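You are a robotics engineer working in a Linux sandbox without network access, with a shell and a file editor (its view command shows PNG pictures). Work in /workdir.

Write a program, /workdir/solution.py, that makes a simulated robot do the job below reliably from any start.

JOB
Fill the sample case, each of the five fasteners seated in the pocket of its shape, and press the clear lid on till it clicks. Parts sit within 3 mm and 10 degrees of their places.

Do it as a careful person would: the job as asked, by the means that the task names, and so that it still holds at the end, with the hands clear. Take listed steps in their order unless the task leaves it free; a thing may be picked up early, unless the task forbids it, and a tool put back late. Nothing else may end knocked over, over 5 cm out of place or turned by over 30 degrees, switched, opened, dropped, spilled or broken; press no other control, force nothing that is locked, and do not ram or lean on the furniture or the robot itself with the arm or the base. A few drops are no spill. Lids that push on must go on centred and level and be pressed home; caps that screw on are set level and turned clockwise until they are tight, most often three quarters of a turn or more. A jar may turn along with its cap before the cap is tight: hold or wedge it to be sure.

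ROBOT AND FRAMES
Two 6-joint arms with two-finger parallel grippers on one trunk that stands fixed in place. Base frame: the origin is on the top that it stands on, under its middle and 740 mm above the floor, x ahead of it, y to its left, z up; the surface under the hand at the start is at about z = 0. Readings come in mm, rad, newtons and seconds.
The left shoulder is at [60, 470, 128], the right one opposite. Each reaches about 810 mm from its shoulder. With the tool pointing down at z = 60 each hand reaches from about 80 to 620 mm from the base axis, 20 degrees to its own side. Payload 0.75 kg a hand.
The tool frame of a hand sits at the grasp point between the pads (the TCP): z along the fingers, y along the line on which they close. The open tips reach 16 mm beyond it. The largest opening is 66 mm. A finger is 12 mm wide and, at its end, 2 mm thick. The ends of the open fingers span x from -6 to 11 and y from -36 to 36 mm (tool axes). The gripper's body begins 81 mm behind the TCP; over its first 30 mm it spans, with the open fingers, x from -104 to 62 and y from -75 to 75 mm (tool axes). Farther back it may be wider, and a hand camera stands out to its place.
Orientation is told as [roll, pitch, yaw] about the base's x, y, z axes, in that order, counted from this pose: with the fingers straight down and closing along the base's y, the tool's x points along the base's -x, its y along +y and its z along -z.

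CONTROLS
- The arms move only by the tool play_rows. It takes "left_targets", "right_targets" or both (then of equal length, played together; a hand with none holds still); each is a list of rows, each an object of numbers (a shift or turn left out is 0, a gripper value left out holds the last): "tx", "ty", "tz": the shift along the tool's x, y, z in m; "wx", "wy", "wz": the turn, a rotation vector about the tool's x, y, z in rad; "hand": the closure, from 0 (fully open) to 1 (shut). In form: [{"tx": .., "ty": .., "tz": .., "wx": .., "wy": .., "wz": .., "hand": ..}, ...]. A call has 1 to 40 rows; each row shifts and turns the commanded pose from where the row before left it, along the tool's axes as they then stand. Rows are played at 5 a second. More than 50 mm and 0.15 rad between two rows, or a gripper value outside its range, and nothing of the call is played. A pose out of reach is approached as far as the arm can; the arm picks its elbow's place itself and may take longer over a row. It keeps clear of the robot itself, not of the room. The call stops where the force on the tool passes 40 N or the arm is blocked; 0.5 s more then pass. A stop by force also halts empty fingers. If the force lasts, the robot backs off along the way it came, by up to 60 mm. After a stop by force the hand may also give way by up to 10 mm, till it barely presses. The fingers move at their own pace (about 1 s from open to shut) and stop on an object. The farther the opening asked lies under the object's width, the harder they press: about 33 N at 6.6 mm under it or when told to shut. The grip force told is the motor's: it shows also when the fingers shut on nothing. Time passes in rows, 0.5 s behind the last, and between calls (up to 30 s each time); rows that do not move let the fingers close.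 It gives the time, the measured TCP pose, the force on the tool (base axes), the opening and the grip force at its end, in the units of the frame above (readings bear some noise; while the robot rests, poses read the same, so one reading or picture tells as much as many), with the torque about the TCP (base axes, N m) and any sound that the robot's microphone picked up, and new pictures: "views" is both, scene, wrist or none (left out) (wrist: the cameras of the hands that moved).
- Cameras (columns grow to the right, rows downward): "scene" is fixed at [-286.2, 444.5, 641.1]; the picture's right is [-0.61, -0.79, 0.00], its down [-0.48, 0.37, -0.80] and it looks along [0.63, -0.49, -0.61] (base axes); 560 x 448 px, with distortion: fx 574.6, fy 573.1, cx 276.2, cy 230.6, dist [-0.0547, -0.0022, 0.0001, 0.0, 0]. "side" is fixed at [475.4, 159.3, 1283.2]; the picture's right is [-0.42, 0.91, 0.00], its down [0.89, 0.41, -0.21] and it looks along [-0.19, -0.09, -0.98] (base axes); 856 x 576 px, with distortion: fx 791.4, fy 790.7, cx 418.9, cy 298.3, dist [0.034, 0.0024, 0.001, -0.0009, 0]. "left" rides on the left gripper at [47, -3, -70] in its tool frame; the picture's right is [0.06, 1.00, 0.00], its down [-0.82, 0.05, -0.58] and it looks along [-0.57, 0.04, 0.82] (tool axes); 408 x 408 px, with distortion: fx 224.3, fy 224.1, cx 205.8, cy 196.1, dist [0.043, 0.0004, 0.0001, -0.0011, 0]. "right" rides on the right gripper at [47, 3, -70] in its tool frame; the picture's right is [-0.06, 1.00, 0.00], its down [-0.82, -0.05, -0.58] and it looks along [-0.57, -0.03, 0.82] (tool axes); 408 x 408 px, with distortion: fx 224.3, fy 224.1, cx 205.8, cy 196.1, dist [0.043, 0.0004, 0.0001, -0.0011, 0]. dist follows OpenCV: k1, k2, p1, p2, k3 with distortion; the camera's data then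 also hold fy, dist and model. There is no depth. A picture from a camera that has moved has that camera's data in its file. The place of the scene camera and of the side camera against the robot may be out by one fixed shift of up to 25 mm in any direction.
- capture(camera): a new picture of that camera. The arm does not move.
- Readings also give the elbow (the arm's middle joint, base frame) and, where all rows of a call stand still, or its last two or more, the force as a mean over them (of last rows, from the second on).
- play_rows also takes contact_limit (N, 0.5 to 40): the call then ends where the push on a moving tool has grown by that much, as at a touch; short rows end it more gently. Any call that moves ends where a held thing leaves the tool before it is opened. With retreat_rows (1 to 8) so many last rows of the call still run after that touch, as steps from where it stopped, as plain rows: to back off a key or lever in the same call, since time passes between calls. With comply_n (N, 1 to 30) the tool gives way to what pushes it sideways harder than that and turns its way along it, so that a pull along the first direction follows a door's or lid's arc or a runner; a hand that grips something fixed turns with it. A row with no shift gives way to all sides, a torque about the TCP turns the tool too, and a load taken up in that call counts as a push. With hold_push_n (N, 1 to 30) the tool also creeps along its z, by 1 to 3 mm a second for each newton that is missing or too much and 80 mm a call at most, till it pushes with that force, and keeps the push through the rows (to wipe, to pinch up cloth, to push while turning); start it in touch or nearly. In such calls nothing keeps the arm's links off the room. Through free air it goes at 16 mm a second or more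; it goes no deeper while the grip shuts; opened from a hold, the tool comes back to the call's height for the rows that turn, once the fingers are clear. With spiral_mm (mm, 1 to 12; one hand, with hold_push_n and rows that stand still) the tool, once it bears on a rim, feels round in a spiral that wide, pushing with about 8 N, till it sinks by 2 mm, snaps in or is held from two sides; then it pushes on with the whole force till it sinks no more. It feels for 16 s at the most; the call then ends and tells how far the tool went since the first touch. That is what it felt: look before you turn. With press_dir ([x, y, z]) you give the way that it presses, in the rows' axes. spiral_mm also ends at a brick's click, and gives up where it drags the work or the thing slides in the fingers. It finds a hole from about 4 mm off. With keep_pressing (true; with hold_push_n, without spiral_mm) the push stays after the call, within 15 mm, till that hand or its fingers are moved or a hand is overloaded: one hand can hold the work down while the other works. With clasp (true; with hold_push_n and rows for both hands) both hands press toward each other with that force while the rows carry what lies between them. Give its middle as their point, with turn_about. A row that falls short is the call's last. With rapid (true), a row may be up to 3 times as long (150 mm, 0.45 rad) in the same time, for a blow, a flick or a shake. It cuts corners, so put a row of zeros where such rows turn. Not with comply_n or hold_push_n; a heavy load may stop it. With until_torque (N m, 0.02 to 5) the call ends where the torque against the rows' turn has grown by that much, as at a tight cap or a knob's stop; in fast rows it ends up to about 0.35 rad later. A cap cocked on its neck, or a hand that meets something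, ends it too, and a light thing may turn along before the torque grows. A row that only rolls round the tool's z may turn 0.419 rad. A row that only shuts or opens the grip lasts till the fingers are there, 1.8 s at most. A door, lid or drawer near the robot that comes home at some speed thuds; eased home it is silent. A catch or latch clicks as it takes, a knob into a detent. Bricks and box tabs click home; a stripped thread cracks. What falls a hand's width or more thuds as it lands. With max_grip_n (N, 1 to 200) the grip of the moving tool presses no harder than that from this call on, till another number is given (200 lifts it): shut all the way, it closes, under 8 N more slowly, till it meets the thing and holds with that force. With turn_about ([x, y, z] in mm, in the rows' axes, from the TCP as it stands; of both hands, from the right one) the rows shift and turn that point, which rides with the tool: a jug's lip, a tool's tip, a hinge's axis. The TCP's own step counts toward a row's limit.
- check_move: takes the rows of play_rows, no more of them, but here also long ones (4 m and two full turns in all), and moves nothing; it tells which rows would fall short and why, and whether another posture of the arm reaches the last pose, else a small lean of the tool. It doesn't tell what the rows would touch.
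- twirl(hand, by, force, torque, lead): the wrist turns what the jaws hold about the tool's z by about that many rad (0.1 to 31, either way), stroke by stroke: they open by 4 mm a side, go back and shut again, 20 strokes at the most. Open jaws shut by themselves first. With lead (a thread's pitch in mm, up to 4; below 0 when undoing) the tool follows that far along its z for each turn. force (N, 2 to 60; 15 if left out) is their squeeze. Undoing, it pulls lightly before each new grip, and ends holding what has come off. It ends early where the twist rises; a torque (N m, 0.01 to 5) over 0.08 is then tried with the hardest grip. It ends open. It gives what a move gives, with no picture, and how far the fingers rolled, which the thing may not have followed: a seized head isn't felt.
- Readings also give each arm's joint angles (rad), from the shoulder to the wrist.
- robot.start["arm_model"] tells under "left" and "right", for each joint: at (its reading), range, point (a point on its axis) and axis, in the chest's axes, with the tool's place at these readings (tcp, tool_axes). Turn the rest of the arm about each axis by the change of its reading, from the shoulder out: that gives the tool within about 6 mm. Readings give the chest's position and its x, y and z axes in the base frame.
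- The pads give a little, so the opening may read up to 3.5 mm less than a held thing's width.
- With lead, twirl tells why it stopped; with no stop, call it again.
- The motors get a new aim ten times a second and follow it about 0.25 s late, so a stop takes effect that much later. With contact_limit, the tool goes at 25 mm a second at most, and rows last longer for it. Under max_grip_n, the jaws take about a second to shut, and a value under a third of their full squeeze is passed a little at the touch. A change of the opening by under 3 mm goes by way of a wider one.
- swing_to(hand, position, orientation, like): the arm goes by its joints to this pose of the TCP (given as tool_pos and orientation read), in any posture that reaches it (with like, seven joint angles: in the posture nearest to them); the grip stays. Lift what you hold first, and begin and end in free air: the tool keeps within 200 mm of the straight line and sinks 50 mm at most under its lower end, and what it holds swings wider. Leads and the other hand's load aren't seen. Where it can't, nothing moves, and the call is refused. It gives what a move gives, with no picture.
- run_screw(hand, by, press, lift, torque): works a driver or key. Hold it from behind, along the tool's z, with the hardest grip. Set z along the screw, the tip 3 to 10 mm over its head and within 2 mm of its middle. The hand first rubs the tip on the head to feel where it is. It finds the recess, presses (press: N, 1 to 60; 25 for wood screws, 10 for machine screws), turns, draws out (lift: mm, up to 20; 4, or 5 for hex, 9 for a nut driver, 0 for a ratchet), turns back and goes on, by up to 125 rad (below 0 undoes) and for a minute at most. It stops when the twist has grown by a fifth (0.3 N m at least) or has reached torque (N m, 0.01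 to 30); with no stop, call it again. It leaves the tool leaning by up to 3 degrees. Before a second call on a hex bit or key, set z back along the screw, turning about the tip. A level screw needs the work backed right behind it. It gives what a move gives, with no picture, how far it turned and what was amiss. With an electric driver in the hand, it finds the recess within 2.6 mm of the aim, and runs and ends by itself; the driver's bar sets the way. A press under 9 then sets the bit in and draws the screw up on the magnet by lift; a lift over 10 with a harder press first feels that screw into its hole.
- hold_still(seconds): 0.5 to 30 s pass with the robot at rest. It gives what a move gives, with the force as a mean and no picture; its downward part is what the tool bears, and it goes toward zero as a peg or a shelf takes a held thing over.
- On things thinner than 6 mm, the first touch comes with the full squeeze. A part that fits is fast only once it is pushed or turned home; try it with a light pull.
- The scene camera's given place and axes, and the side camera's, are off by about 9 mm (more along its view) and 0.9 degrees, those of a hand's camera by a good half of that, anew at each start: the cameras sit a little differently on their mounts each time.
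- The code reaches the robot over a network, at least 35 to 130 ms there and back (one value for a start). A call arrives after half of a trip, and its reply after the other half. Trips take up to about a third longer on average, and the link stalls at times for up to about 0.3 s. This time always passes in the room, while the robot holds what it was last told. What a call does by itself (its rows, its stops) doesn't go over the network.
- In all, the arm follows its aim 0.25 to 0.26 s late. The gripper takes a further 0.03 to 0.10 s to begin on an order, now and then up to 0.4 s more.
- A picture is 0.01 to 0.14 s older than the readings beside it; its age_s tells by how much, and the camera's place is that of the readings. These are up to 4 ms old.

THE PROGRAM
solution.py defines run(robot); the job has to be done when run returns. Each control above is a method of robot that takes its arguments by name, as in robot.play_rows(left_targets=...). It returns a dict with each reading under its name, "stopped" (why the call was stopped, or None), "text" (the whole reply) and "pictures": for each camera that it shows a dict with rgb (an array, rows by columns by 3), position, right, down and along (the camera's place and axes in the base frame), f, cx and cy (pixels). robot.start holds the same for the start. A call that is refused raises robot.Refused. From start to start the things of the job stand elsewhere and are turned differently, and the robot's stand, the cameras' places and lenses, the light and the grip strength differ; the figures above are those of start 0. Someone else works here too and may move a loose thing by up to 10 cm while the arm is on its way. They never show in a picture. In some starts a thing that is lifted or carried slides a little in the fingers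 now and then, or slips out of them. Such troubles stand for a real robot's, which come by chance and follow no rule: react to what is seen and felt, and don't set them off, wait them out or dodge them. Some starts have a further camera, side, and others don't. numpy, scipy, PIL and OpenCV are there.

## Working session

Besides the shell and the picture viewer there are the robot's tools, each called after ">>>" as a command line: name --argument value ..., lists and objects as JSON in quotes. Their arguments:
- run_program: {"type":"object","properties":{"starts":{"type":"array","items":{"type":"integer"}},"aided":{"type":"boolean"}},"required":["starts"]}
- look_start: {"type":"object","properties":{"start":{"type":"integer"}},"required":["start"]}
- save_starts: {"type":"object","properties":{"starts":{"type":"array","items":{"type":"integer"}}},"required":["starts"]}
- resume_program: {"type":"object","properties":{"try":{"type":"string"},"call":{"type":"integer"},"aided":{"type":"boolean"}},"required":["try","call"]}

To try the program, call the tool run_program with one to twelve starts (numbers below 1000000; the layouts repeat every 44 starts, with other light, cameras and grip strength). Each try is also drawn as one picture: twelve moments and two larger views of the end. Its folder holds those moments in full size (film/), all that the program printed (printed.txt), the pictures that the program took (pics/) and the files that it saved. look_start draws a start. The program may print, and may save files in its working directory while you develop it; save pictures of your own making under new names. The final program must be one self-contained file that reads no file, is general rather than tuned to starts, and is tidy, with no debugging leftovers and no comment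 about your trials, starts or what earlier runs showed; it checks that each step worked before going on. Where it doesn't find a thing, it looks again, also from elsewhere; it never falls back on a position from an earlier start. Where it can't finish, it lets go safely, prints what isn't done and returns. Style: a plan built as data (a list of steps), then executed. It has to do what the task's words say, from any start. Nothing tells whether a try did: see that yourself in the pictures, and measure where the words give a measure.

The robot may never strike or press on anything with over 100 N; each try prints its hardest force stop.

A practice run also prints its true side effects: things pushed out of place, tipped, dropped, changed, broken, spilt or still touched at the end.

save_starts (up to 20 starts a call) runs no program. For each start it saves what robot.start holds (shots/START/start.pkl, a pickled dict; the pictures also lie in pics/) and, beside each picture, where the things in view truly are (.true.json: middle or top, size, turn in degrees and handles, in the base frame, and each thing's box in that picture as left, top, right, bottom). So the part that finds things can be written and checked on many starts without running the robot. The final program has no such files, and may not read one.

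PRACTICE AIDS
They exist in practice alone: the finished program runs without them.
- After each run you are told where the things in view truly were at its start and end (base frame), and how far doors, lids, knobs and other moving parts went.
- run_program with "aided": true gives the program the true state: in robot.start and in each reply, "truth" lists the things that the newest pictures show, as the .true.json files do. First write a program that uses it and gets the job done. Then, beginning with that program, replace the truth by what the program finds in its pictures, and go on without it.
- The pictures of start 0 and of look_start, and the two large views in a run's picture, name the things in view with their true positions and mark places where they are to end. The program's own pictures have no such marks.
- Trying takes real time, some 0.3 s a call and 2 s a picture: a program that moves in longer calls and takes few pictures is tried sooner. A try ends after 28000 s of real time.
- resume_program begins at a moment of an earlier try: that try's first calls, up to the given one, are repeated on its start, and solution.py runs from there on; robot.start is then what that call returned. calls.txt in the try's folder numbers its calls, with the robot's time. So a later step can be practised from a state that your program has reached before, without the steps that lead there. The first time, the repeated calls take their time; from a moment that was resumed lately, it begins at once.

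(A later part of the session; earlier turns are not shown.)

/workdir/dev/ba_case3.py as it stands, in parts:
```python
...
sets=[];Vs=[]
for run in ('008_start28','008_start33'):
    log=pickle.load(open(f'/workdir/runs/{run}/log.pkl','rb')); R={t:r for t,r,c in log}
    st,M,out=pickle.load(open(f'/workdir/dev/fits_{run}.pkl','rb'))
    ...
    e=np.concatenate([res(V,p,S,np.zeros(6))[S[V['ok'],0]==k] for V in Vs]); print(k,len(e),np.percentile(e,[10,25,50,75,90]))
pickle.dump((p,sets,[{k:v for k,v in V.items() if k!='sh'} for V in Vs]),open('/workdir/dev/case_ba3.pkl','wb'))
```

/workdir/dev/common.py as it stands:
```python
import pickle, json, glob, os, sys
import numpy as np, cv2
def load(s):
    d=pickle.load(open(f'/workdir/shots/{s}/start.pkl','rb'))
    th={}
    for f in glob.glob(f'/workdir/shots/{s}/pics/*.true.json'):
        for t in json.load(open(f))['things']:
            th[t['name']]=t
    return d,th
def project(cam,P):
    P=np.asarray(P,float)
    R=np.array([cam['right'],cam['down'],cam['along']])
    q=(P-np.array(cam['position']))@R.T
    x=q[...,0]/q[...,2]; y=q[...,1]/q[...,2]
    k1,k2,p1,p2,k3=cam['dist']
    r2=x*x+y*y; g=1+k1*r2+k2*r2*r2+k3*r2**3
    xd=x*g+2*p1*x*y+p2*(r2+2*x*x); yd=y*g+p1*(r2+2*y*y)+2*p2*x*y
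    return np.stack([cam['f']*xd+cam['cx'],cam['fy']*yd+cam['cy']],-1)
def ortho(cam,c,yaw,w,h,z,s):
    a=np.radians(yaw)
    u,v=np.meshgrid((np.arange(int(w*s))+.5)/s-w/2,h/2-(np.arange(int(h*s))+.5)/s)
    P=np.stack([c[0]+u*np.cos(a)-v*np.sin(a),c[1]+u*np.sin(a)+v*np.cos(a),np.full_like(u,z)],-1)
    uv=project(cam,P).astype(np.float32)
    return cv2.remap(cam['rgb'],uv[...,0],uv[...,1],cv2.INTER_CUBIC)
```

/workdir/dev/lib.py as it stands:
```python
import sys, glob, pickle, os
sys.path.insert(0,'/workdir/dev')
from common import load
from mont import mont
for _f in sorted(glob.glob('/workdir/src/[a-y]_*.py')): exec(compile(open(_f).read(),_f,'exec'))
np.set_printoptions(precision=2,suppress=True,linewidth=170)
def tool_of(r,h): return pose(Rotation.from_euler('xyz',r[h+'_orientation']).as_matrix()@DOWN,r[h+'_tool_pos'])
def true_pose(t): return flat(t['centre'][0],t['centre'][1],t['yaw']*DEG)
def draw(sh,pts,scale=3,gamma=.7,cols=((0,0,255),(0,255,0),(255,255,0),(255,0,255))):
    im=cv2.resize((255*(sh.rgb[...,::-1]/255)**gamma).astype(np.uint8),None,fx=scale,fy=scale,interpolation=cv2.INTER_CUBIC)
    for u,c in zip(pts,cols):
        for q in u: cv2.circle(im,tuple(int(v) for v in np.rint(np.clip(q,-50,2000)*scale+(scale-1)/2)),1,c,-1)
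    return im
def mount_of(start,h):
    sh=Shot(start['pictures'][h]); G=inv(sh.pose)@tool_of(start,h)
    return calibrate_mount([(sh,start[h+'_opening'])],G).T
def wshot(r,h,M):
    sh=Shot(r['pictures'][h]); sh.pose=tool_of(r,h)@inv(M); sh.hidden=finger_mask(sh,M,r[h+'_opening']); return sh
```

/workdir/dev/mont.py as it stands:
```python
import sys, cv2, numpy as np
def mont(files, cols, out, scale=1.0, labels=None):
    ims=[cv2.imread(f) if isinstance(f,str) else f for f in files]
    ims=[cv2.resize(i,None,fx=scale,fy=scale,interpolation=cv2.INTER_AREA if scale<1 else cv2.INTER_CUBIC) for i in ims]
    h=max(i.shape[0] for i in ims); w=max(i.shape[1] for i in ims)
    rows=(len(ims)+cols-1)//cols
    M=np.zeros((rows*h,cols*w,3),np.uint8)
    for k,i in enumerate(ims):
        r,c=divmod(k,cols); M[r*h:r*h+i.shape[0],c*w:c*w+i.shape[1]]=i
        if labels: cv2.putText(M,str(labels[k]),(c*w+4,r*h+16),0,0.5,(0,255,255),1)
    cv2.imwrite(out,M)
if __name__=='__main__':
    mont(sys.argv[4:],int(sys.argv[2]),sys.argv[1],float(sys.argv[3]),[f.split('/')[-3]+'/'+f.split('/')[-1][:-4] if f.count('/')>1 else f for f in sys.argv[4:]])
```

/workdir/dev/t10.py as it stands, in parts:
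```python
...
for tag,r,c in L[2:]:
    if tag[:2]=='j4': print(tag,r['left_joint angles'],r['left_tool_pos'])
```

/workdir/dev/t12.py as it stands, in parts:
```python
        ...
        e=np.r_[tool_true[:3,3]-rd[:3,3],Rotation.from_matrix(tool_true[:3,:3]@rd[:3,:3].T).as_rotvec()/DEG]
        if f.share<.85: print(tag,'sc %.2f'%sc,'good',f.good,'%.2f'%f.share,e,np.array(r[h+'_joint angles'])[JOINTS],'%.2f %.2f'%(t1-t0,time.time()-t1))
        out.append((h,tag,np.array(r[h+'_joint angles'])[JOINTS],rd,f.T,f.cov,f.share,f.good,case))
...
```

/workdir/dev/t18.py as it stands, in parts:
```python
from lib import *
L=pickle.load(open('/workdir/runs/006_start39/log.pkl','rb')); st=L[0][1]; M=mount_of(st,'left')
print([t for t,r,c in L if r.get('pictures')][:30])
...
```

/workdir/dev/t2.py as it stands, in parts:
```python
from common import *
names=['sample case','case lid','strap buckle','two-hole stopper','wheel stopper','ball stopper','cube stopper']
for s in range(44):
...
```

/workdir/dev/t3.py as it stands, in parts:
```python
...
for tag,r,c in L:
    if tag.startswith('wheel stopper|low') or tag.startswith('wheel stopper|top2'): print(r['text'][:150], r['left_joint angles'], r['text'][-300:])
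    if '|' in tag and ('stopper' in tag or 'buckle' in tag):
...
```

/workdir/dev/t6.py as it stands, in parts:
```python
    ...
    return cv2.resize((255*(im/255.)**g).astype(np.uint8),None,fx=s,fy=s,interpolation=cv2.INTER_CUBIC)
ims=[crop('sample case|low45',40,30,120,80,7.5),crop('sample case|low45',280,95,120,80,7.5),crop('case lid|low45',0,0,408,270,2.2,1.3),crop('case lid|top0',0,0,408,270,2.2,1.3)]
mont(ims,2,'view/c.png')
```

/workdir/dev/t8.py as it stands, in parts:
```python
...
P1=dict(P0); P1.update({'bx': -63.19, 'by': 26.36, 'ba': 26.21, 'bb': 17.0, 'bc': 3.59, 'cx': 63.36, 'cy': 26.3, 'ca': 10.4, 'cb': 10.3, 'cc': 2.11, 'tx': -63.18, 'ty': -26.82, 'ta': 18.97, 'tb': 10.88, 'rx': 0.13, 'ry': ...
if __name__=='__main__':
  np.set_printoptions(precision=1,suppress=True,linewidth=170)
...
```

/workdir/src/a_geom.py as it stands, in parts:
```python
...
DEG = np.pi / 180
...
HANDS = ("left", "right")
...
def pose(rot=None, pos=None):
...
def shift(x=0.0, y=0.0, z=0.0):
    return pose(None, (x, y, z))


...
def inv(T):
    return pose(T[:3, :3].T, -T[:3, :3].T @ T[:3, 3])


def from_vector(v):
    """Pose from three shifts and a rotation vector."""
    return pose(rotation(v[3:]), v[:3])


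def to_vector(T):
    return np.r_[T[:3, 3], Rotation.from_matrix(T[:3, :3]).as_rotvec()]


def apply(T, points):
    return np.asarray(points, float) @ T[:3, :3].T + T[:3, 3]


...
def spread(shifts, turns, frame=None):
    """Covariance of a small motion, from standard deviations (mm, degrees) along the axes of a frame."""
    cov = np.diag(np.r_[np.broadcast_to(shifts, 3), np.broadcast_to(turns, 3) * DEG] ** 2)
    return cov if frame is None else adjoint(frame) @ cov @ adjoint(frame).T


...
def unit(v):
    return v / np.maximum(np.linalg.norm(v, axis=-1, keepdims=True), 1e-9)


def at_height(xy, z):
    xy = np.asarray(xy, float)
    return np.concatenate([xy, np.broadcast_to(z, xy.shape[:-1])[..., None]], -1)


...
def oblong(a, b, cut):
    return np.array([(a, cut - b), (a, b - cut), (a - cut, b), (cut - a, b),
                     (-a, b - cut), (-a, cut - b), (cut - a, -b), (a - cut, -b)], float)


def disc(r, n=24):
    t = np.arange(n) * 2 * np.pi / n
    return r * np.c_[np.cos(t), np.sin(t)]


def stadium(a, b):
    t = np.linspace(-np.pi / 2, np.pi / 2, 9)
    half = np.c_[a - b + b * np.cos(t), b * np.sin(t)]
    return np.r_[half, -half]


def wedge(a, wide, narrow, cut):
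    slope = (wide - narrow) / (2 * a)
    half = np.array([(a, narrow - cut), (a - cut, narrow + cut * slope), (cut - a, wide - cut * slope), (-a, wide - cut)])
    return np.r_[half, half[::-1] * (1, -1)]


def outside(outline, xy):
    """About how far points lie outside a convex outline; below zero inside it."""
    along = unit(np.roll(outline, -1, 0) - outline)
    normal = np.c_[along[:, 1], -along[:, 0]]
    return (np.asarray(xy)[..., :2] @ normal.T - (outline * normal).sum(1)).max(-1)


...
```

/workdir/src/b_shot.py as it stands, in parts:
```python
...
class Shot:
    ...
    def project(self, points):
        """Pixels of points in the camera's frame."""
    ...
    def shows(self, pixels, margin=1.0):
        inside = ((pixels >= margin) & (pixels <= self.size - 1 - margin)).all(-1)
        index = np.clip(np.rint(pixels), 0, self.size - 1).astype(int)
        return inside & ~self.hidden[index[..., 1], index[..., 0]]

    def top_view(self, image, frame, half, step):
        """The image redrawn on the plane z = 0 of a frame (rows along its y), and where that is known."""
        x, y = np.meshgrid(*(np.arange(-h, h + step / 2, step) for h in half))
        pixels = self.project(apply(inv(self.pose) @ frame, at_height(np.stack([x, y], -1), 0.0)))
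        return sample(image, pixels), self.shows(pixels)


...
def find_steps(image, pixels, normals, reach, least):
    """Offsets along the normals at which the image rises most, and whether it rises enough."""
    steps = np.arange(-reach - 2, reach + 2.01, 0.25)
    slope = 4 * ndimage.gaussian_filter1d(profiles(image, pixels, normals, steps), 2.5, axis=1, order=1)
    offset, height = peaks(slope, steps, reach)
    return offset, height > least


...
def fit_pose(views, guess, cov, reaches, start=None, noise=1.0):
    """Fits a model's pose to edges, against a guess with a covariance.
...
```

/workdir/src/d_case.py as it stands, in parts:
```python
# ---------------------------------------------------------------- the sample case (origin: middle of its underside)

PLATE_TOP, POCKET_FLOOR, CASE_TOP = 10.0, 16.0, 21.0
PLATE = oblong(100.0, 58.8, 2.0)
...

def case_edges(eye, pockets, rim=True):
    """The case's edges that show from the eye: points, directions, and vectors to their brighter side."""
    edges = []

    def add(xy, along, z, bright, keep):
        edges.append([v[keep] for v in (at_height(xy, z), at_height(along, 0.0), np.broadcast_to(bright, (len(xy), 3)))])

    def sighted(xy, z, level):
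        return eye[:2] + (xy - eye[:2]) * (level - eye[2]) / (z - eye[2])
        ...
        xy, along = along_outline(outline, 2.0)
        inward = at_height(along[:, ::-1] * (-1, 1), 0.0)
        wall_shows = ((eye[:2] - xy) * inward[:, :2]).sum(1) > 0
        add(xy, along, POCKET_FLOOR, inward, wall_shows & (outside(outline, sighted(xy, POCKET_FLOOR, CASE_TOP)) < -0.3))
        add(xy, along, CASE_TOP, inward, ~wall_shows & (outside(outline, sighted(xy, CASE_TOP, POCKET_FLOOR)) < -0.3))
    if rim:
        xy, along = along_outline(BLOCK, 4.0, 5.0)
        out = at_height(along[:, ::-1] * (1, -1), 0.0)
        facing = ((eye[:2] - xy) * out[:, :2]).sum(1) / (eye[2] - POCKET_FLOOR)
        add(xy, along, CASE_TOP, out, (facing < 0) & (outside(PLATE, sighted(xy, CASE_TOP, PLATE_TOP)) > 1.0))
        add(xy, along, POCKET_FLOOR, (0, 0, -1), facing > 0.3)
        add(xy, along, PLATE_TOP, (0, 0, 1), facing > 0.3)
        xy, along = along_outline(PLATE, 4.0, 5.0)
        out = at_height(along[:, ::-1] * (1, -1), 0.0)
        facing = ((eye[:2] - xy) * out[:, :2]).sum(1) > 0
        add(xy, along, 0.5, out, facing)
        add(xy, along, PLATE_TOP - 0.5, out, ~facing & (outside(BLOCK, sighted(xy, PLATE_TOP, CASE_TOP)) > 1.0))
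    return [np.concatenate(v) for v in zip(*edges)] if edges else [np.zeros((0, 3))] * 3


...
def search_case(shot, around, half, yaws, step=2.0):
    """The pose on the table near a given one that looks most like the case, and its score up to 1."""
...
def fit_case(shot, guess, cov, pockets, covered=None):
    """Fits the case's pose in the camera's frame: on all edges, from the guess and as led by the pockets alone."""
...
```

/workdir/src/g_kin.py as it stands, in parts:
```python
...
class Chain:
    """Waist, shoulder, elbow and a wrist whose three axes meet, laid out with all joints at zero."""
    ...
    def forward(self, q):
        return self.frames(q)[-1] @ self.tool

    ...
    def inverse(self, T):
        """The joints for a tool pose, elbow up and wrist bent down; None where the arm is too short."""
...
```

View /workdir/view/a.png

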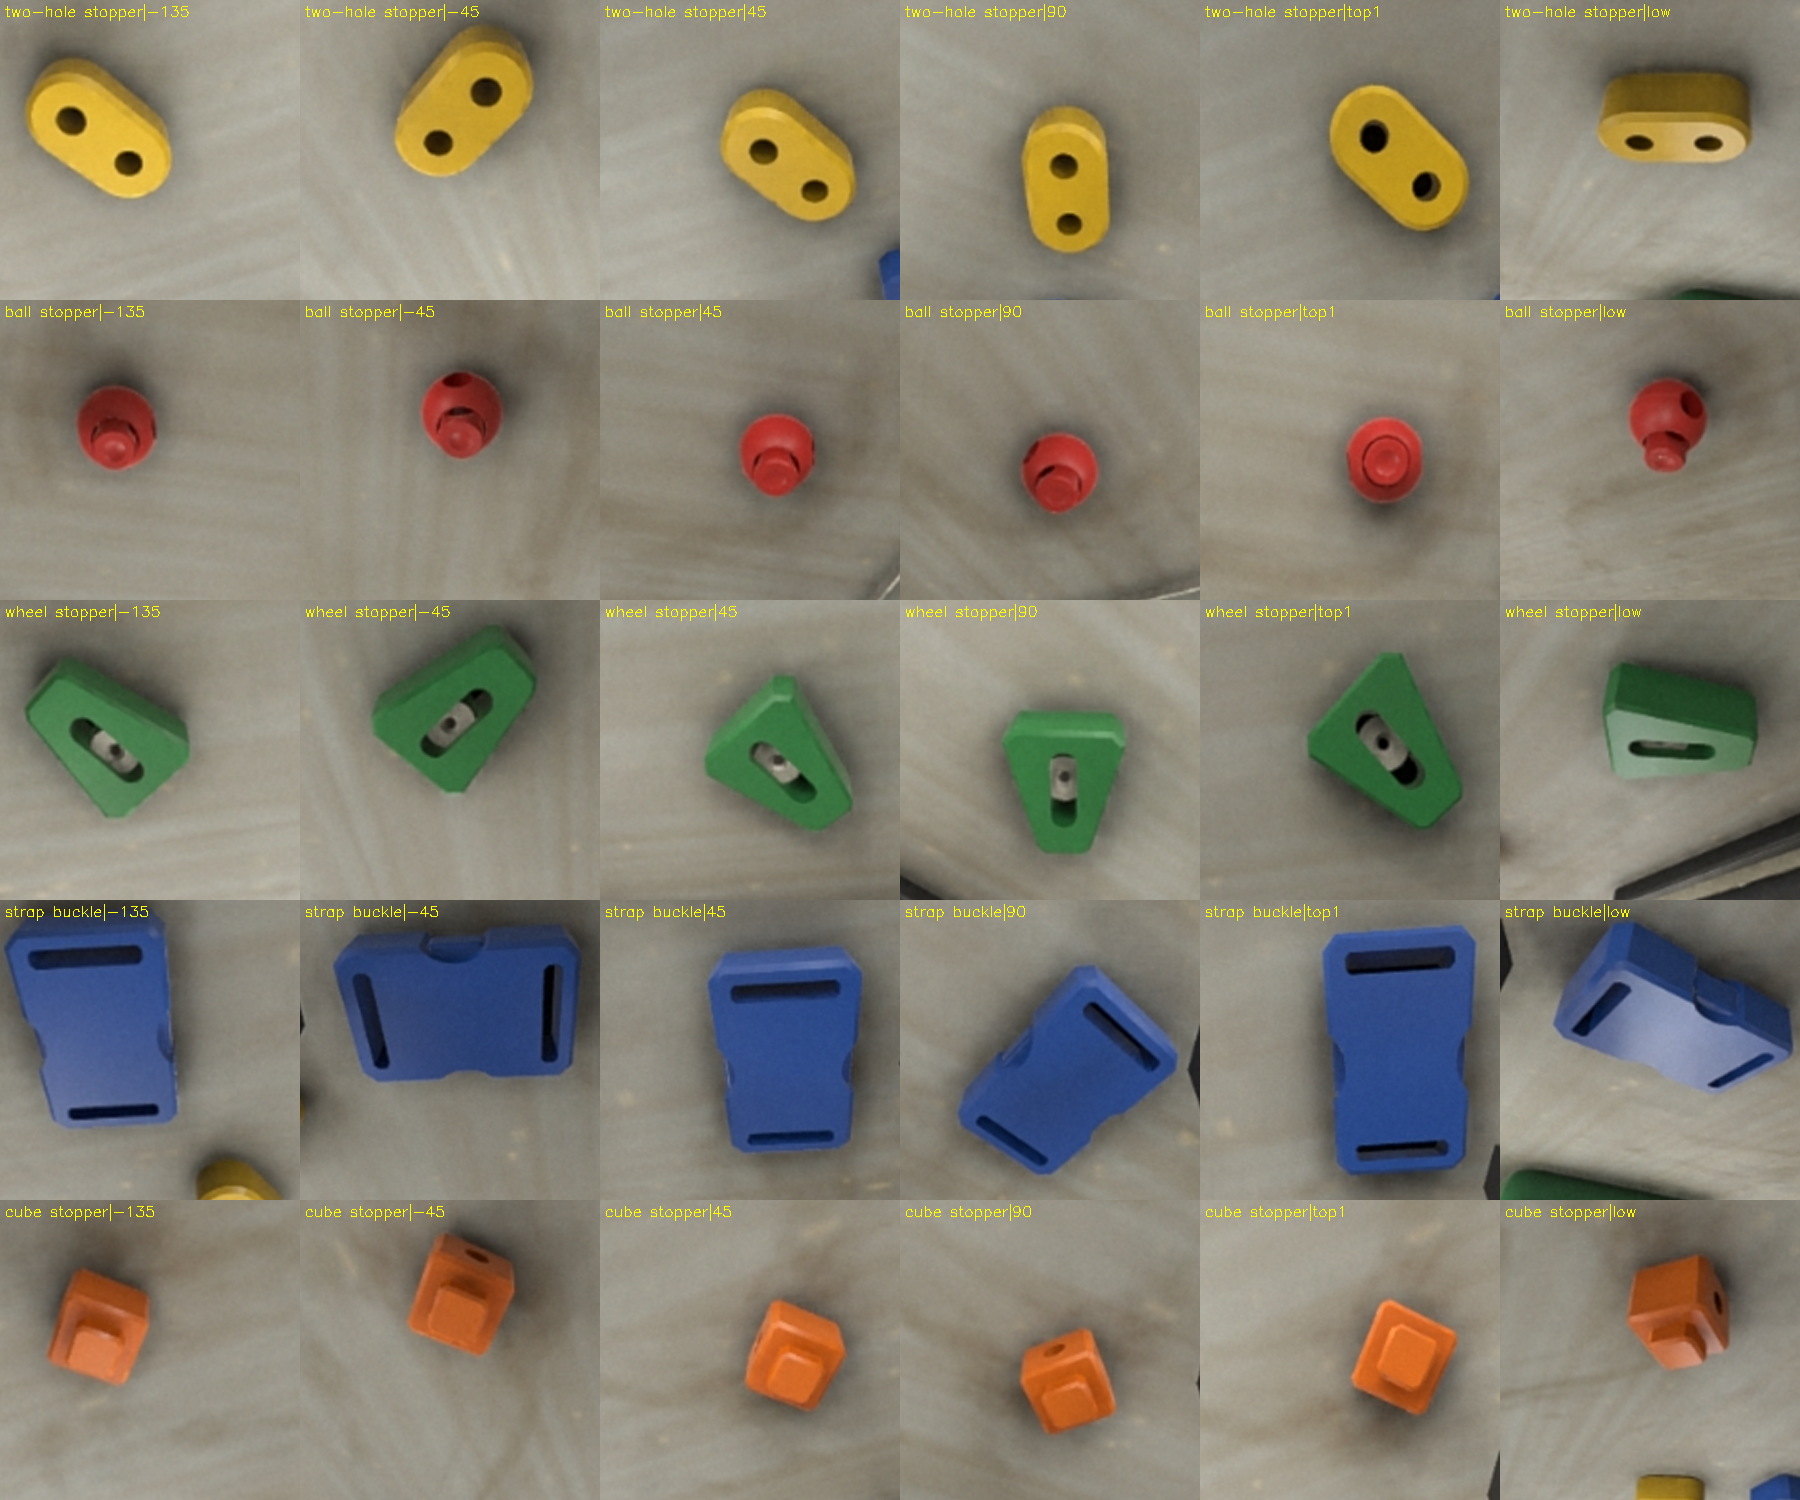

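```bash
cd /workdir; python - <<'EOF'
s=open('src/d_case.py').read()
a=s.index('PLATE_TOP, POCKET'); b=s.index('def case_edges')
s=s[:a]+'''PLATE_TOP, BAND_TOP, POCKET_FLOOR, CASE_TOP = 9.0, 16.5, 17.0, 21.0
PLATE = oblong(99.5, 58.3, 2.0)
BLOCK = oblong(92.7, 51.75, 2.0)
POCKETS = {
    "buckle": ((-62.0, 26.0), oblong(25.5, 16.45, 3.6)),
    "cube": ((62.0, 26.0), oblong(9.95, 9.95, 2.1)),
    "two-hole": ((-62.0, -26.0), stadium(18.4, 10.45)),
    "ball": ((0.0, -26.0), disc(10.1)),
    "wheel": ((62.0, -26.0), wedge(17.5, 15.15, 6.95, 3.0)),
}
PRINT_MIDDLE, PRINT_HALF = (3.0, 26.0), (27.0, 16.0)


'''+s[b:]
s=s.replace('''(eye[2] - POCKET_FLOOR)
        add(xy, along, CASE_TOP, out''','''(eye[2] - BAND_TOP)
        add(xy, along, CASE_TOP, out''').replace("add(xy, along, POCKET_FLOOR, (0, 0, -1)","add(xy, along, BAND_TOP, (0, 0, -1)").replace("add(xy, along, PLATE_TOP - 0.5, out","add(xy, along, PLATE_TOP + 0.5, out")
open('src/d_case.py','w').write(s)
EOF
cat > dev/t19.py <<'EOF'
# profiles of the case's side, rectified on vertical plane
from lib import *
p,sets,Vs=pickle.load(open('/workdir/dev/case_ba3.pkl','rb'))
ims=[]
for run,k in (('008_start28',0),('008_start33',2)):
    log=pickle.load(open(f'/workdir/runs/{run}/log.pkl','rb')); R={t:r for t,r,c in log}
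    c=[]
    for V in Vs:
        if V['s']!=k: continue
        eye=inv(V['T'])[:3,3]
        for name,F,half in (('+y',pose(np.array([[-1,0,0],[0,0,1],[0,1,0.]]),(0,52,0)),110),('-y',pose(np.array([[1,0,0],[0,0,-1],[0,1,0.]]),(0,-52,0)),110),('+x',pose(np.array([[0,0,1],[1,0,0],[0,1,0.]]),(93,0,0)),110),('-x',pose(np.array([[0,0,-1],[-1,0,0],[0,1,0.]]),(-93,0,0)),110)):
            e=apply(inv(F),eye); c.append((e[2]/np.linalg.norm(e)**2,name,F,V,e))
    c.sort(key=lambda v:-v[0])
    for _,name,F,V,e in c[:4]:
        sh=wshot(R[V['tag']],'left',sets[k]['M']); sh.pose=inv(V['T'])
        im,ok=sh.top_view(sh.rgb,F@shift(y=10),(110,22),.125)
        im=(255*(im[::-1,:,::-1]/255)**.6).astype(np.uint8).copy()
        for z in (0,10,17,21): cv2.line(im,(0,int((32-z)*8)),(60,int((32-z)*8)),(0,0,255),1); cv2.line(im,(850,int((32-z)*8)),(900,int((32-z)*8)),(0,0,255),1)
        cv2.putText(im,name+str(e.round()),(5,20),0,.6,(0,255,255),1); ims.append(im)
mont(ims,2,'/workdir/view/a.png',.55)
EOF
cd dev; python t19.py
```

```text
(no output)
```

View /workdir/view/a.png

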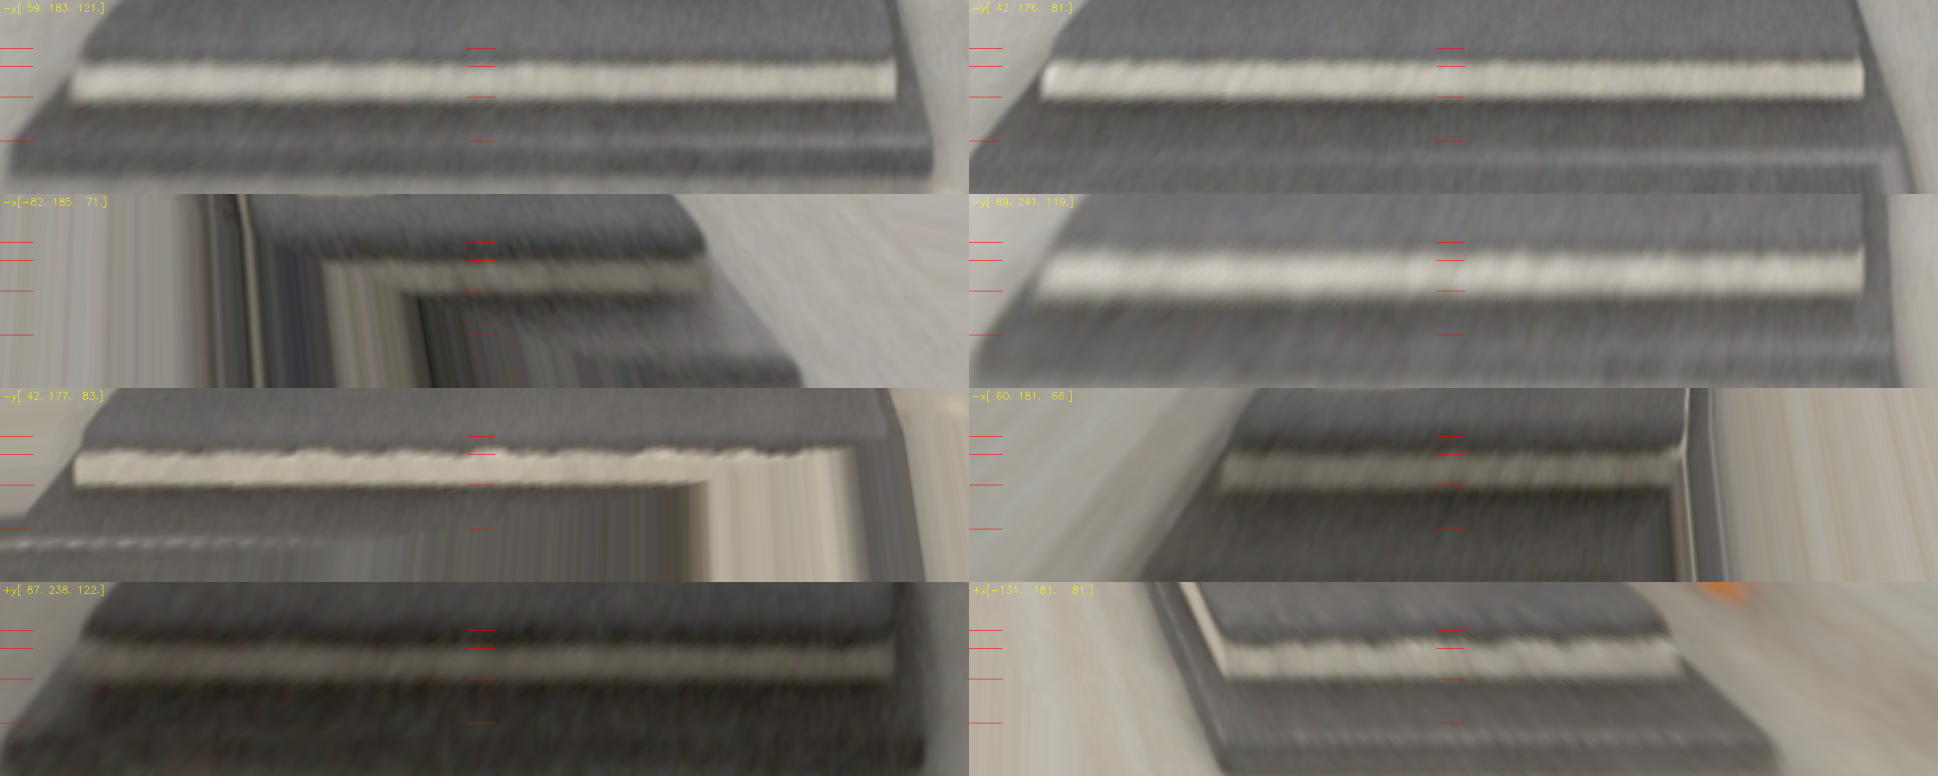

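```bash
cd /workdir; python - <<'EOF'
s=open('src/d_case.py').read()
s=s.replace("9.0, 16.5, 17.0, 21.0","9.7, 17.2, 17.0, 21.0").replace("PLATE = oblong(99.5, 58.3, 2.0)","PLATE = oblong(99.4, 58.2, 2.0)").replace("oblong(92.7, 51.75, 2.0)","oblong(92.8, 51.85, 2.0)")
s=s.replace("        add(xy, along, 0.5, out, facing)\n","").replace("PLATE_TOP + 0.5, out","PLATE_TOP, out")
open('src/d_case.py','w').write(s)
EOF
cat > src/e_parts.py <<'EOF'
# ---------------------------------------------------------------- the fasteners (origin: middle of the underside)

def inset(outline, by):
    along = unit(np.roll(outline, -1, 0) - outline)
    after = along[:, ::-1] * (-1, 1)
    before = np.roll(after, 1, 0)
    return outline + by * (before + after) / (1 + (before * after).sum(1, keepdims=True))


def prism(outline, low, high, under, over):
    """The corners of an outline drawn up from low to high, with a chamfer under and over it."""
    layers = ((low, under), (low + under, 0.0), (high - over, 0.0), (high, over))
    return np.concatenate([at_height(inset(outline, by), z) for z, by in layers])


def globe(radius, middle, low, high):
    heights = middle + radius * np.sin(np.linspace(*np.arcsin((np.array([low, high]) - middle) / radius), 12))
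    return np.concatenate([at_height(disc(np.sqrt(radius ** 2 - (z - middle) ** 2), 36), z) for z in heights])


class Part:
    """A fastener: its hue, its convex pieces, and the angle by which it repeats."""

    def __init__(self, colour, pieces, period, notch=0.0):
        self.colour, self.pieces, self.period, self.notch = np.array(colour, float), pieces, period, notch
        self.corners = np.concatenate(pieces)
        self.size = np.ptp(self.corners, axis=0)


PARTS = {
    "buckle": Part((45, 78, 150), [prism(oblong(25.0, 16.0, 3.0), 0, 13.0, 1.0, 1.0)], np.pi, 8.5),
    "cube": Part((215, 110, 40), [prism(oblong(9.5, 9.5, 1.5), 0, 15.0, 1.0, 1.0),
                                  prism(oblong(5.0, 5.0, 1.0), 14.0, 21.0, 0.0, 0.6)], np.pi / 2),
    "two-hole": Part((205, 165, 40), [prism(stadium(18.0, 10.0), 0, 14.0, 1.0, 1.0)], np.pi),
    "ball": Part((185, 40, 38), [globe(9.5, 8.0, 0.0, 16.0), prism(disc(4.8), 15.0, 21.0, 0.0, 0.6)], 0.0),
    "wheel": Part((48, 120, 55), [prism(wedge(17.0, 14.5, 6.5, 2.5), 0, 14.0, 1.0, 1.0)], 2 * np.pi),
}


def balanced(shot, around):
    """The picture with the table near a pose as neutral grey of brightness one."""
    view, known = shot.top_view(shot.rgb, around, (200, 200), 10.0)
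    table = view[known] if known.sum() > 40 else shot.rgb[~shot.hidden]
    table = table[table.min(1) >= np.percentile(table.min(1), 60)]
    return shot.rgb / np.maximum(np.median(table, axis=0), 1.0).astype(np.float32)


def tint(image, colour):
    """How much of a colour each pixel of a balanced picture holds; grey, light or dark, holds none."""
    return image @ unit(colour - colour.mean()).astype(np.float32)


def silhouette(part, shot, T, spacing=1.5):
    """Points on a part's outline as the camera sees it, with their pixels and the outward normals there."""
    hulls = []
    for piece in part.pieces:
        pixels = shot.project(apply(T, piece))
        index = cv2.convexHull(pixels.astype(np.float32), returnPoints=False)[:, 0]
        hulls.append((piece[index], pixels[index]))
    found = []
    for corners, pixels in hulls:
        sides = np.roll(pixels, -1, 0) - pixels
        ends = np.r_[0, np.cumsum(np.linalg.norm(sides, axis=1))]
        places = np.arange(0, ends[-1], spacing)
        side = np.searchsorted(ends, places, "right") - 1
        share = ((places - ends[side]) / np.diff(ends)[side])[:, None]
        points = corners[side] + share * (np.roll(corners, -1, 0) - corners)[side]
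        seen = shot.project(apply(T, points))
        keep = np.abs(points[:, 0]) >= part.notch * (np.abs(points[:, 1]) > 10)
        for _, other in hulls:
            if other is not pixels:
                keep &= outside(other, seen) > 1.0
        found.append((points[keep], seen[keep], (unit(sides)[side, ::-1] * (1, -1))[keep]))
    return [np.concatenate(v) for v in zip(*found)]


def part_matcher(part, image):
    colour = -100 * tint(image, part.colour)

    def match(shot, T, reach):
        points, pixels, normals = silhouette(part, shot, T)
        seen = shot.shows(pixels, 2) & shot.shows(pixels + 2 * normals, 2)
        points, pixels, normals = points[seen], pixels[seen], normals[seen]
        offset, ok = find_steps(colour, pixels, normals, reach, 2.5)
        found = pixels + offset[:, None] * normals
        return points, normals, found, ok & shot.shows(found)

    return match


EOF
cat > src/h_world.py <<'EOF'
# ---------------------------------------------------------------- where the hands and the things truly are

class World:
    """A Kalman filter over what each arm's readings are out by, and over the poses of the things on the table.

    An arm's errors are an offset of each joint, a small motion of its tool and one of its foot.
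    """

    def __init__(self, chains, things):
        self.chains = chains
        self.slots = {hand: slice(18 * i, 18 * i + 18) for i, hand in enumerate(HANDS)}
        self.slots.update({name: slice(36 + 6 * i, 42 + 6 * i) for i, name in enumerate(things)})
        arm = np.r_[np.array([1.0, 0.5, 0.5, 2.5, 1.5, 2.0]) * DEG, 0.5, 0.3, 0.7, np.full(3, 0.2 * DEG),
                    1.0, 1.0, 2.0, np.full(3, 0.15 * DEG)]
        self.errors = {hand: np.zeros(18) for hand in HANDS}
        self.cov = np.diag(np.r_[arm, arm, np.ones(6 * len(things))] ** 2)
        self.poses = {}

    def true_tool(self, hand, joints, errors=None):
        errors = self.errors[hand] if errors is None else errors
        chain = self.chains[hand]
        foot = shift(*chain.shoulder) @ from_vector(errors[12:]) @ shift(*-chain.shoulder)
        return foot @ chain.forward(joints + errors[:6]) @ from_vector(errors[6:12])

    def joints_for(self, hand, tool):
        """The joint readings at which the tool truly has this pose."""
        errors, chain = self.errors[hand], self.chains[hand]
        foot = shift(*chain.shoulder) @ from_vector(errors[12:]) @ shift(*-chain.shoulder)
        joints = chain.inverse(inv(foot) @ tool @ inv(from_vector(errors[6:12])))
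        return None if joints is None else joints - errors[:6]

    def put(self, name, T, doubt=(15.0, 10.0)):
        """Sets a thing down at a pose, with so much doubt (mm, degrees) along its floor."""
        slot = self.slots[name]
        self.poses[name] = T
        self.cov[slot, :] = self.cov[:, slot] = 0
        self.cov[slot, slot] = spread((doubt[0], doubt[0], 0.2), (0.1, 0.1, doubt[1]))

    def expect(self, name, hand, joints, mount):
        """The thing's pose as the hand's camera should see it, its covariance, and how it hangs on the state."""
        def seen(errors):
            return mount @ inv(self.true_tool(hand, joints, errors)) @ self.poses[name]

        guess = seen(self.errors[hand])
        slopes = np.zeros((6, len(self.cov)))
        slopes[:, self.slots[name]] = np.eye(6)
        slopes[:, self.slots[hand]] = np.array([to_vector(inv(guess) @ seen(self.errors[hand] + step)) / 1e-5
                                                for step in 1e-5 * np.eye(18)]).T
        return guess, slopes @ self.cov @ slopes.T + spread(0.3, 0.12, inv(guess)), slopes

    def learn(self, expected, fit):
        guess, cov, slopes = expected
        gain = self.cov @ slopes.T @ np.linalg.inv(cov)
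        change = gain @ to_vector(inv(guess) @ fit.T)
        self.cov = self.cov - gain @ (cov - fit.cov) @ gain.T
        for hand in HANDS:
            self.errors[hand] = self.errors[hand] + change[self.slots[hand]]
        for name, T in self.poses.items():
            self.poses[name] = T @ from_vector(change[self.slots[name]])


EOF
cat > dev/t20.py <<'EOF'
from lib import *
NAMES={'sample case':'case','two-hole stopper':'two-hole','ball stopper':'ball','wheel stopper':'wheel','strap buckle':'buckle','cube stopper':'cube','case lid':'lid'}
def joints(C,r,h): return C.inverse(tool_of(r,h))
def process(run,verbose=True):
    L=pickle.load(open(f'/workdir/runs/{run}/log.pkl','rb')); st=L[0][1]; h='left'
    M=mount_of(st,h); W=World({k:Chain(st,k) for k in HANDS},list(NAMES.values())); C=W.chains[h]
    for t in st['truth']:
        if t['name'] in NAMES: W.put(NAMES[t['name']],true_pose(t),(1,1))
    V=[]
    cs=[l for l in L if l[0].startswith('sample case')]; cs.sort(key=lambda l:-l[1]['left_tool_pos'][2])
    for tag,r,c in cs+cs:
        q=joints(C,r,h); sh=wshot(r,h,M); sh.pose=W.true_tool(h,q)@inv(M)
        ex=W.expect('case',h,q,M)
        G,sc=search_case(sh,W.poses['case'],(20,20),np.arange(-6,6.1,2)*DEG)
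        st_=ex[0] if V else inv(sh.pose)@G
        f=fit_case(sh,st_,ex[1],list(POCKETS)); d=to_vector(inv(ex[0])@f.T)
        if verbose: print(tag,'%.2f %.2f'%(sc,f.share),f.good,d[:3],d[3:]/DEG)
        if f.share>.8: W.learn(ex,f); V.append(1)
    print(W.errors[h][:6]/DEG,W.errors[h][6:9],W.errors[h][12:15],np.sqrt(np.diag(W.cov))[:6]/DEG)
    return L,M,W
if __name__=='__main__':
    L,M,W=process('006_start39'); h='left'; C=W.chains[h]; ims=[]; Vs=[]
    for tag,r,c in L:
        n=NAMES.get(tag.split('|')[0])
        if n not in PARTS: continue
        t=[t for t in r['truth'] if NAMES.get(t['name'])==n]
        if t and np.linalg.norm(true_pose(t[0])[:2,3]-W.poses[n][:2,3])>2.5: print('moved'); W.put(n,true_pose(t[0]),(1,1))
        q=joints(C,r,h); sh=wshot(r,h,M); sh.pose=W.true_tool(h,q)@inv(M)
        ex=W.expect(n,h,q,M); m=part_matcher(PARTS[n],balanced(sh,W.poses[n]))
        f=fit_pose([(sh,np.eye(4),m)],ex[0],ex[1]+spread((.5,.5,0),(0,0,.5)),(8,5,3,2)); d=to_vector(inv(ex[0])@f.T)
        print(tag,'%.2f'%f.share,f.good,d[:3],d[3:]/DEG)
        Vs.append(dict(n=n,tag=tag,sh=sh,T=f.T,W=W.poses[n],q=q))
    pickle.dump((M,W.errors,Vs),open('/workdir/dev/partviews.pkl','wb'))
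EOF
cd dev; python t20.py
```

```text
sample case|-130 0.64 0.96 225 [-12.39   1.56  -1.12] [-0.83  1.62 -4.39]
sample case|45 0.68 0.98 230 [-1.25 -1.85 -0.47] [-0.65  0.92 -0.26]
sample case|90 0.73 0.87 196 [-0.1   0.09  0.05] [-0.01  0.1  -0.13]
sample case|0 0.68 0.90 220 [ 0.01 -0.72 -0.33] [-0.26  0.09 -0.05]
sample case|-45 0.58 0.97 222 [ 0.08 -0.47  0.29] [-0.07  0.02  0.02]
sample case|130 0.77 0.98 280 [ 0.12 -0.11  0.31] [-0.08  0.09 -0.05]
sample case|-90 0.55 0.94 184 [ 0.48 -0.53  0.01] [-0.1  -0.04  0.08]
sample case|top90 0.59 0.92 168 [ 1.19 -0.62  0.57] [-0.21 -0.17 -0.14]
sample case|top45 0.57 0.84 169 [0.36 0.25 0.7 ] [0.01 0.01 0.04]
sample case|top0 0.58 0.96 209 [0.03 0.4  0.5 ] [-0.02 -0.08 -0.04]
sample case|top-90 0.46 0.93 144 [-0.32  0.03  0.05] [0.01 0.03 0.07]
sample case|top-45 0.46 0.94 149 [-0.02  0.23  0.27] [ 0.01 -0.01 -0.04]
sample case|low-45 0.65 0.98 270 [ 0.54 -0.82 -0.29] [0.04 0.03 0.01]
sample case|low0 0.61 0.98 338 [-0.32  0.18 -0.6 ] [ 0.06  0.1  -0.01]
sample case|low45 0.54 0.98 276 [-0.4  -0.02 -0.  ] [ 0.1   0.16 -0.04]
sample case|-130 0.64 0.98 230 [ 0.25  0.01 -0.22] [-0.01 -0.01  0.07]
sample case|45 0.68 0.98 220 [-0.01  0.11 -0.1 ] [ 0.02 -0.01  0.02]
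sample case|90 0.73 0.88 197 [ 0.02  0.15 -0.05] [ 0.01 -0.01 -0.06]
sample case|0 0.68 0.90 222 [-0.05 -0.19 -0.13] [-0.06  0.02 -0.03]
sample case|-45 0.58 0.97 221 [-0.08  0.04  0.25] [0.02 0.01 0.01]
sample case|130 0.77 0.97 284 [ 0.23 -0.08  0.03] [-0.03 -0.02 -0.05]
sample case|-90 0.55 0.94 183 [ 0.26 -0.19 -0.07] [-0.03 -0.03  0.07]
sample case|top90 0.59 0.95 174 [-0.05 -0.15  0.14] [-0.06 -0.   -0.03]
sample case|top45 0.56 0.85 166 [0.08 0.22 0.19] [0.03 0.01 0.05]
sample case|top0 0.58 0.97 210 [0.06 0.12 0.12] [-0.   -0.04 -0.03]
sample case|top-90 0.46 0.94 144 [-0.13 -0.27  0.11] [-0.04  0.01  0.07]
sample case|top-45 0.46 0.95 150 [ 0.   -0.03  0.13] [-0.02 -0.01 -0.03]
sample case|low-45 0.65 0.97 269 [ 0.05 -0.32 -0.06] [-0.05  0.02 -0.01]
sample case|low0 0.61 0.98 338 [-0.06  0.28 -0.19] [ 0.06  0.04 -0.01]
sample case|low45 0.54 0.98 276 [-0.08 -0.03  0.06] [ 0.07  0.07 -0.04]
[ 0.43 -0.19  0.1   1.11 -2.51  4.07] [-0.47  0.02  0.11] [-2.71  2.22  1.96] [0.28 0.13 0.12 0.05 0.12 0.24]
two-hole stopper|-135 0.94 127 [-0.89 -1.08 -0.53] [ 0.02 -0.04 -0.35]
two-hole stopper|-90 0.94 137 [-0.76 -1.08 -0.35] [-0.01 -0.03 -0.19]
two-hole stopper|-45 0.95 141 [-1.13 -1.29 -0.6 ] [ 0.02 -0.05 -0.52]
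two-hole stopper|0 0.97 141 [-0.67 -1.57 -0.65] [ 0.04 -0.06 -0.37]
two-hole stopper|45 1.00 136 [-0.63 -1.62 -0.74] [ 0.04 -0.04  0.04]
two-hole stopper|90 1.00 128 [-0.24 -1.4  -0.56] [ 0.01 -0.   -0.27]
two-hole stopper|135 0.98 125 [-0.23 -0.8  -0.93] [ 0.05 -0.03 -0.44]
two-hole stopper|top1 1.00 147 [-1.02 -1.49  0.01] [-0.02  0.01 -0.31]
two-hole stopper|top2 1.00 153 [-1.14 -1.2   0.07] [-0.03  0.02 -0.34]
two-hole stopper|low 1.00 137 [-1.04 -2.66 -0.48] [ 0.08 -0.05 -0.47]
ball stopper|-135 1.00 66 [3.32 0.03 0.11] [ 0.02 -0.06 -0.14]
ball stopper|-90 0.97 77 [3.58 0.13 0.44] [ 0.03 -0.09 -0.15]
ball stopper|-45 1.00 83 [3.62 0.47 0.56] [ 0.04 -0.11 -0.12]
ball stopper|0 1.00 79 [3.65 0.58 0.54] [ 0.06 -0.1  -0.16]
ball stopper|45 1.00 75 [3.61 0.75 0.2 ] [ 0.03 -0.06 -0.12]
ball stopper|90 1.00 71 [3.02 1.   0.17] [ 0.04 -0.05 -0.07]
ball stopper|135 1.00 70 [2.94 0.67 0.2 ] [ 0.03 -0.06 -0.11]
ball stopper|top1 0.88 76 [3.67 0.46 0.36] [ 0.04 -0.08 -0.14]
ball stopper|top2 0.91 82 [3.92 0.75 0.55] [ 0.06 -0.1  -0.11]
ball stopper|low 1.00 85 [3.93 0.78 0.79] [ 0.1  -0.13 -0.1 ]
wheel stopper|-135 0.83 123 [ 2.06 -1.25  0.5 ] [-0.01  0.02 -0.16]
wheel stopper|-90 0.78 120 [ 1.72 -1.43 -0.04] [-0.04 -0.02 -0.45]
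wheel stopper|-45 0.82 128 [ 2.04 -1.78  0.6 ] [ 0.03  0.01 -0.4 ]
wheel stopper|0 0.92 145 [ 2.46 -1.83  0.84] [-0.01 -0.04 -0.39]
wheel stopper|45 0.94 138 [ 2.74 -2.    0.65] [-0.01 -0.04 -0.15]
wheel stopper|90 0.94 135 [ 2.77 -1.77  0.63] [-0.   -0.03 -0.6 ]
wheel stopper|135 0.76 109 [ 2.81 -1.03 -0.17] [ 0.   -0.05 -0.08]
wheel stopper|top1 0.89 149 [ 2.07 -1.64  0.69] [ 0.03  0.02 -0.42]
wheel stopper|top2 0.91 156 [ 2.11 -1.59  0.58] [ 0.02  0.   -0.61]
wheel stopper|low 0.93 142 [ 2.45 -1.83  1.22] [-0.09 -0.   -0.74]
strap buckle|-135 1.00 179 [ 0.19 -1.26 -0.08] [ 0.01  0.04 -0.88]
strap buckle|-90 1.00 207 [ 0.26 -1.33 -0.07] [-0.05  0.04 -0.57]
strap buckle|-45 1.00 210 [ 0.26 -1.75  0.01] [-0.03  0.03 -0.7 ]
strap buckle|0 0.99 193 [ 0.54 -1.63  0.01] [-0.02 -0.   -0.64]
strap buckle|45 0.99 186 [ 0.68 -1.55  0.08] [-0.03  0.   -0.73]
strap buckle|90 1.00 174 [ 0.61 -1.6  -0.02] [-0.04  0.01 -0.93]
strap buckle|135 1.00 172 [ 0.4  -1.34 -0.09] [-0.04  0.   -0.67]
strap buckle|top1 1.00 212 [ 0.52 -1.47 -0.13] [ 0.02  0.03 -0.88]
strap buckle|top2 0.98 197 [ 0.4  -1.49  0.15] [-0.03  0.02 -0.72]
moved
strap buckle|low 0.99 183 [ 1.1  -1.79  0.3 ] [ 0.01 -0.07 -0.74]
cube stopper|-135 0.86 81 [-0.99 -0.49  0.42] [ 0.04 -0.01 -0.09]
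cube stopper|-90 0.93 109 [-1.01 -0.44  0.92] [ 0.08  0.01 -0.18]
cube stopper|-45 0.94 112 [-1.15 -0.67  1.08] [ 0.1   0.01 -0.23]
cube stopper|0 0.92 108 [-1.62 -0.53  0.64] [ 0.08  0.   -0.02]
cube stopper|45 1.00 110 [-1.37 -0.94  1.  ] [ 0.07  0.02 -0.37]
cube stopper|90 0.99 91 [-1.68 -1.07  0.54] [ 0.02  0.   -0.59]
cube stopper|135 0.97 87 [-1.22 -1.07  0.43] [ 0.01  0.01 -0.13]
cube stopper|top1 1.00 119 [-1.32 -0.72  0.76] [ 0.1   0.06 -0.35]
cube stopper|top2 1.00 128 [-1.15 -0.84  0.65] [ 0.05 -0.02 -0.28]
cube stopper|low 0.86 93 [-1.66 -0.99  0.89] [0.08 0.06 0.04]
```

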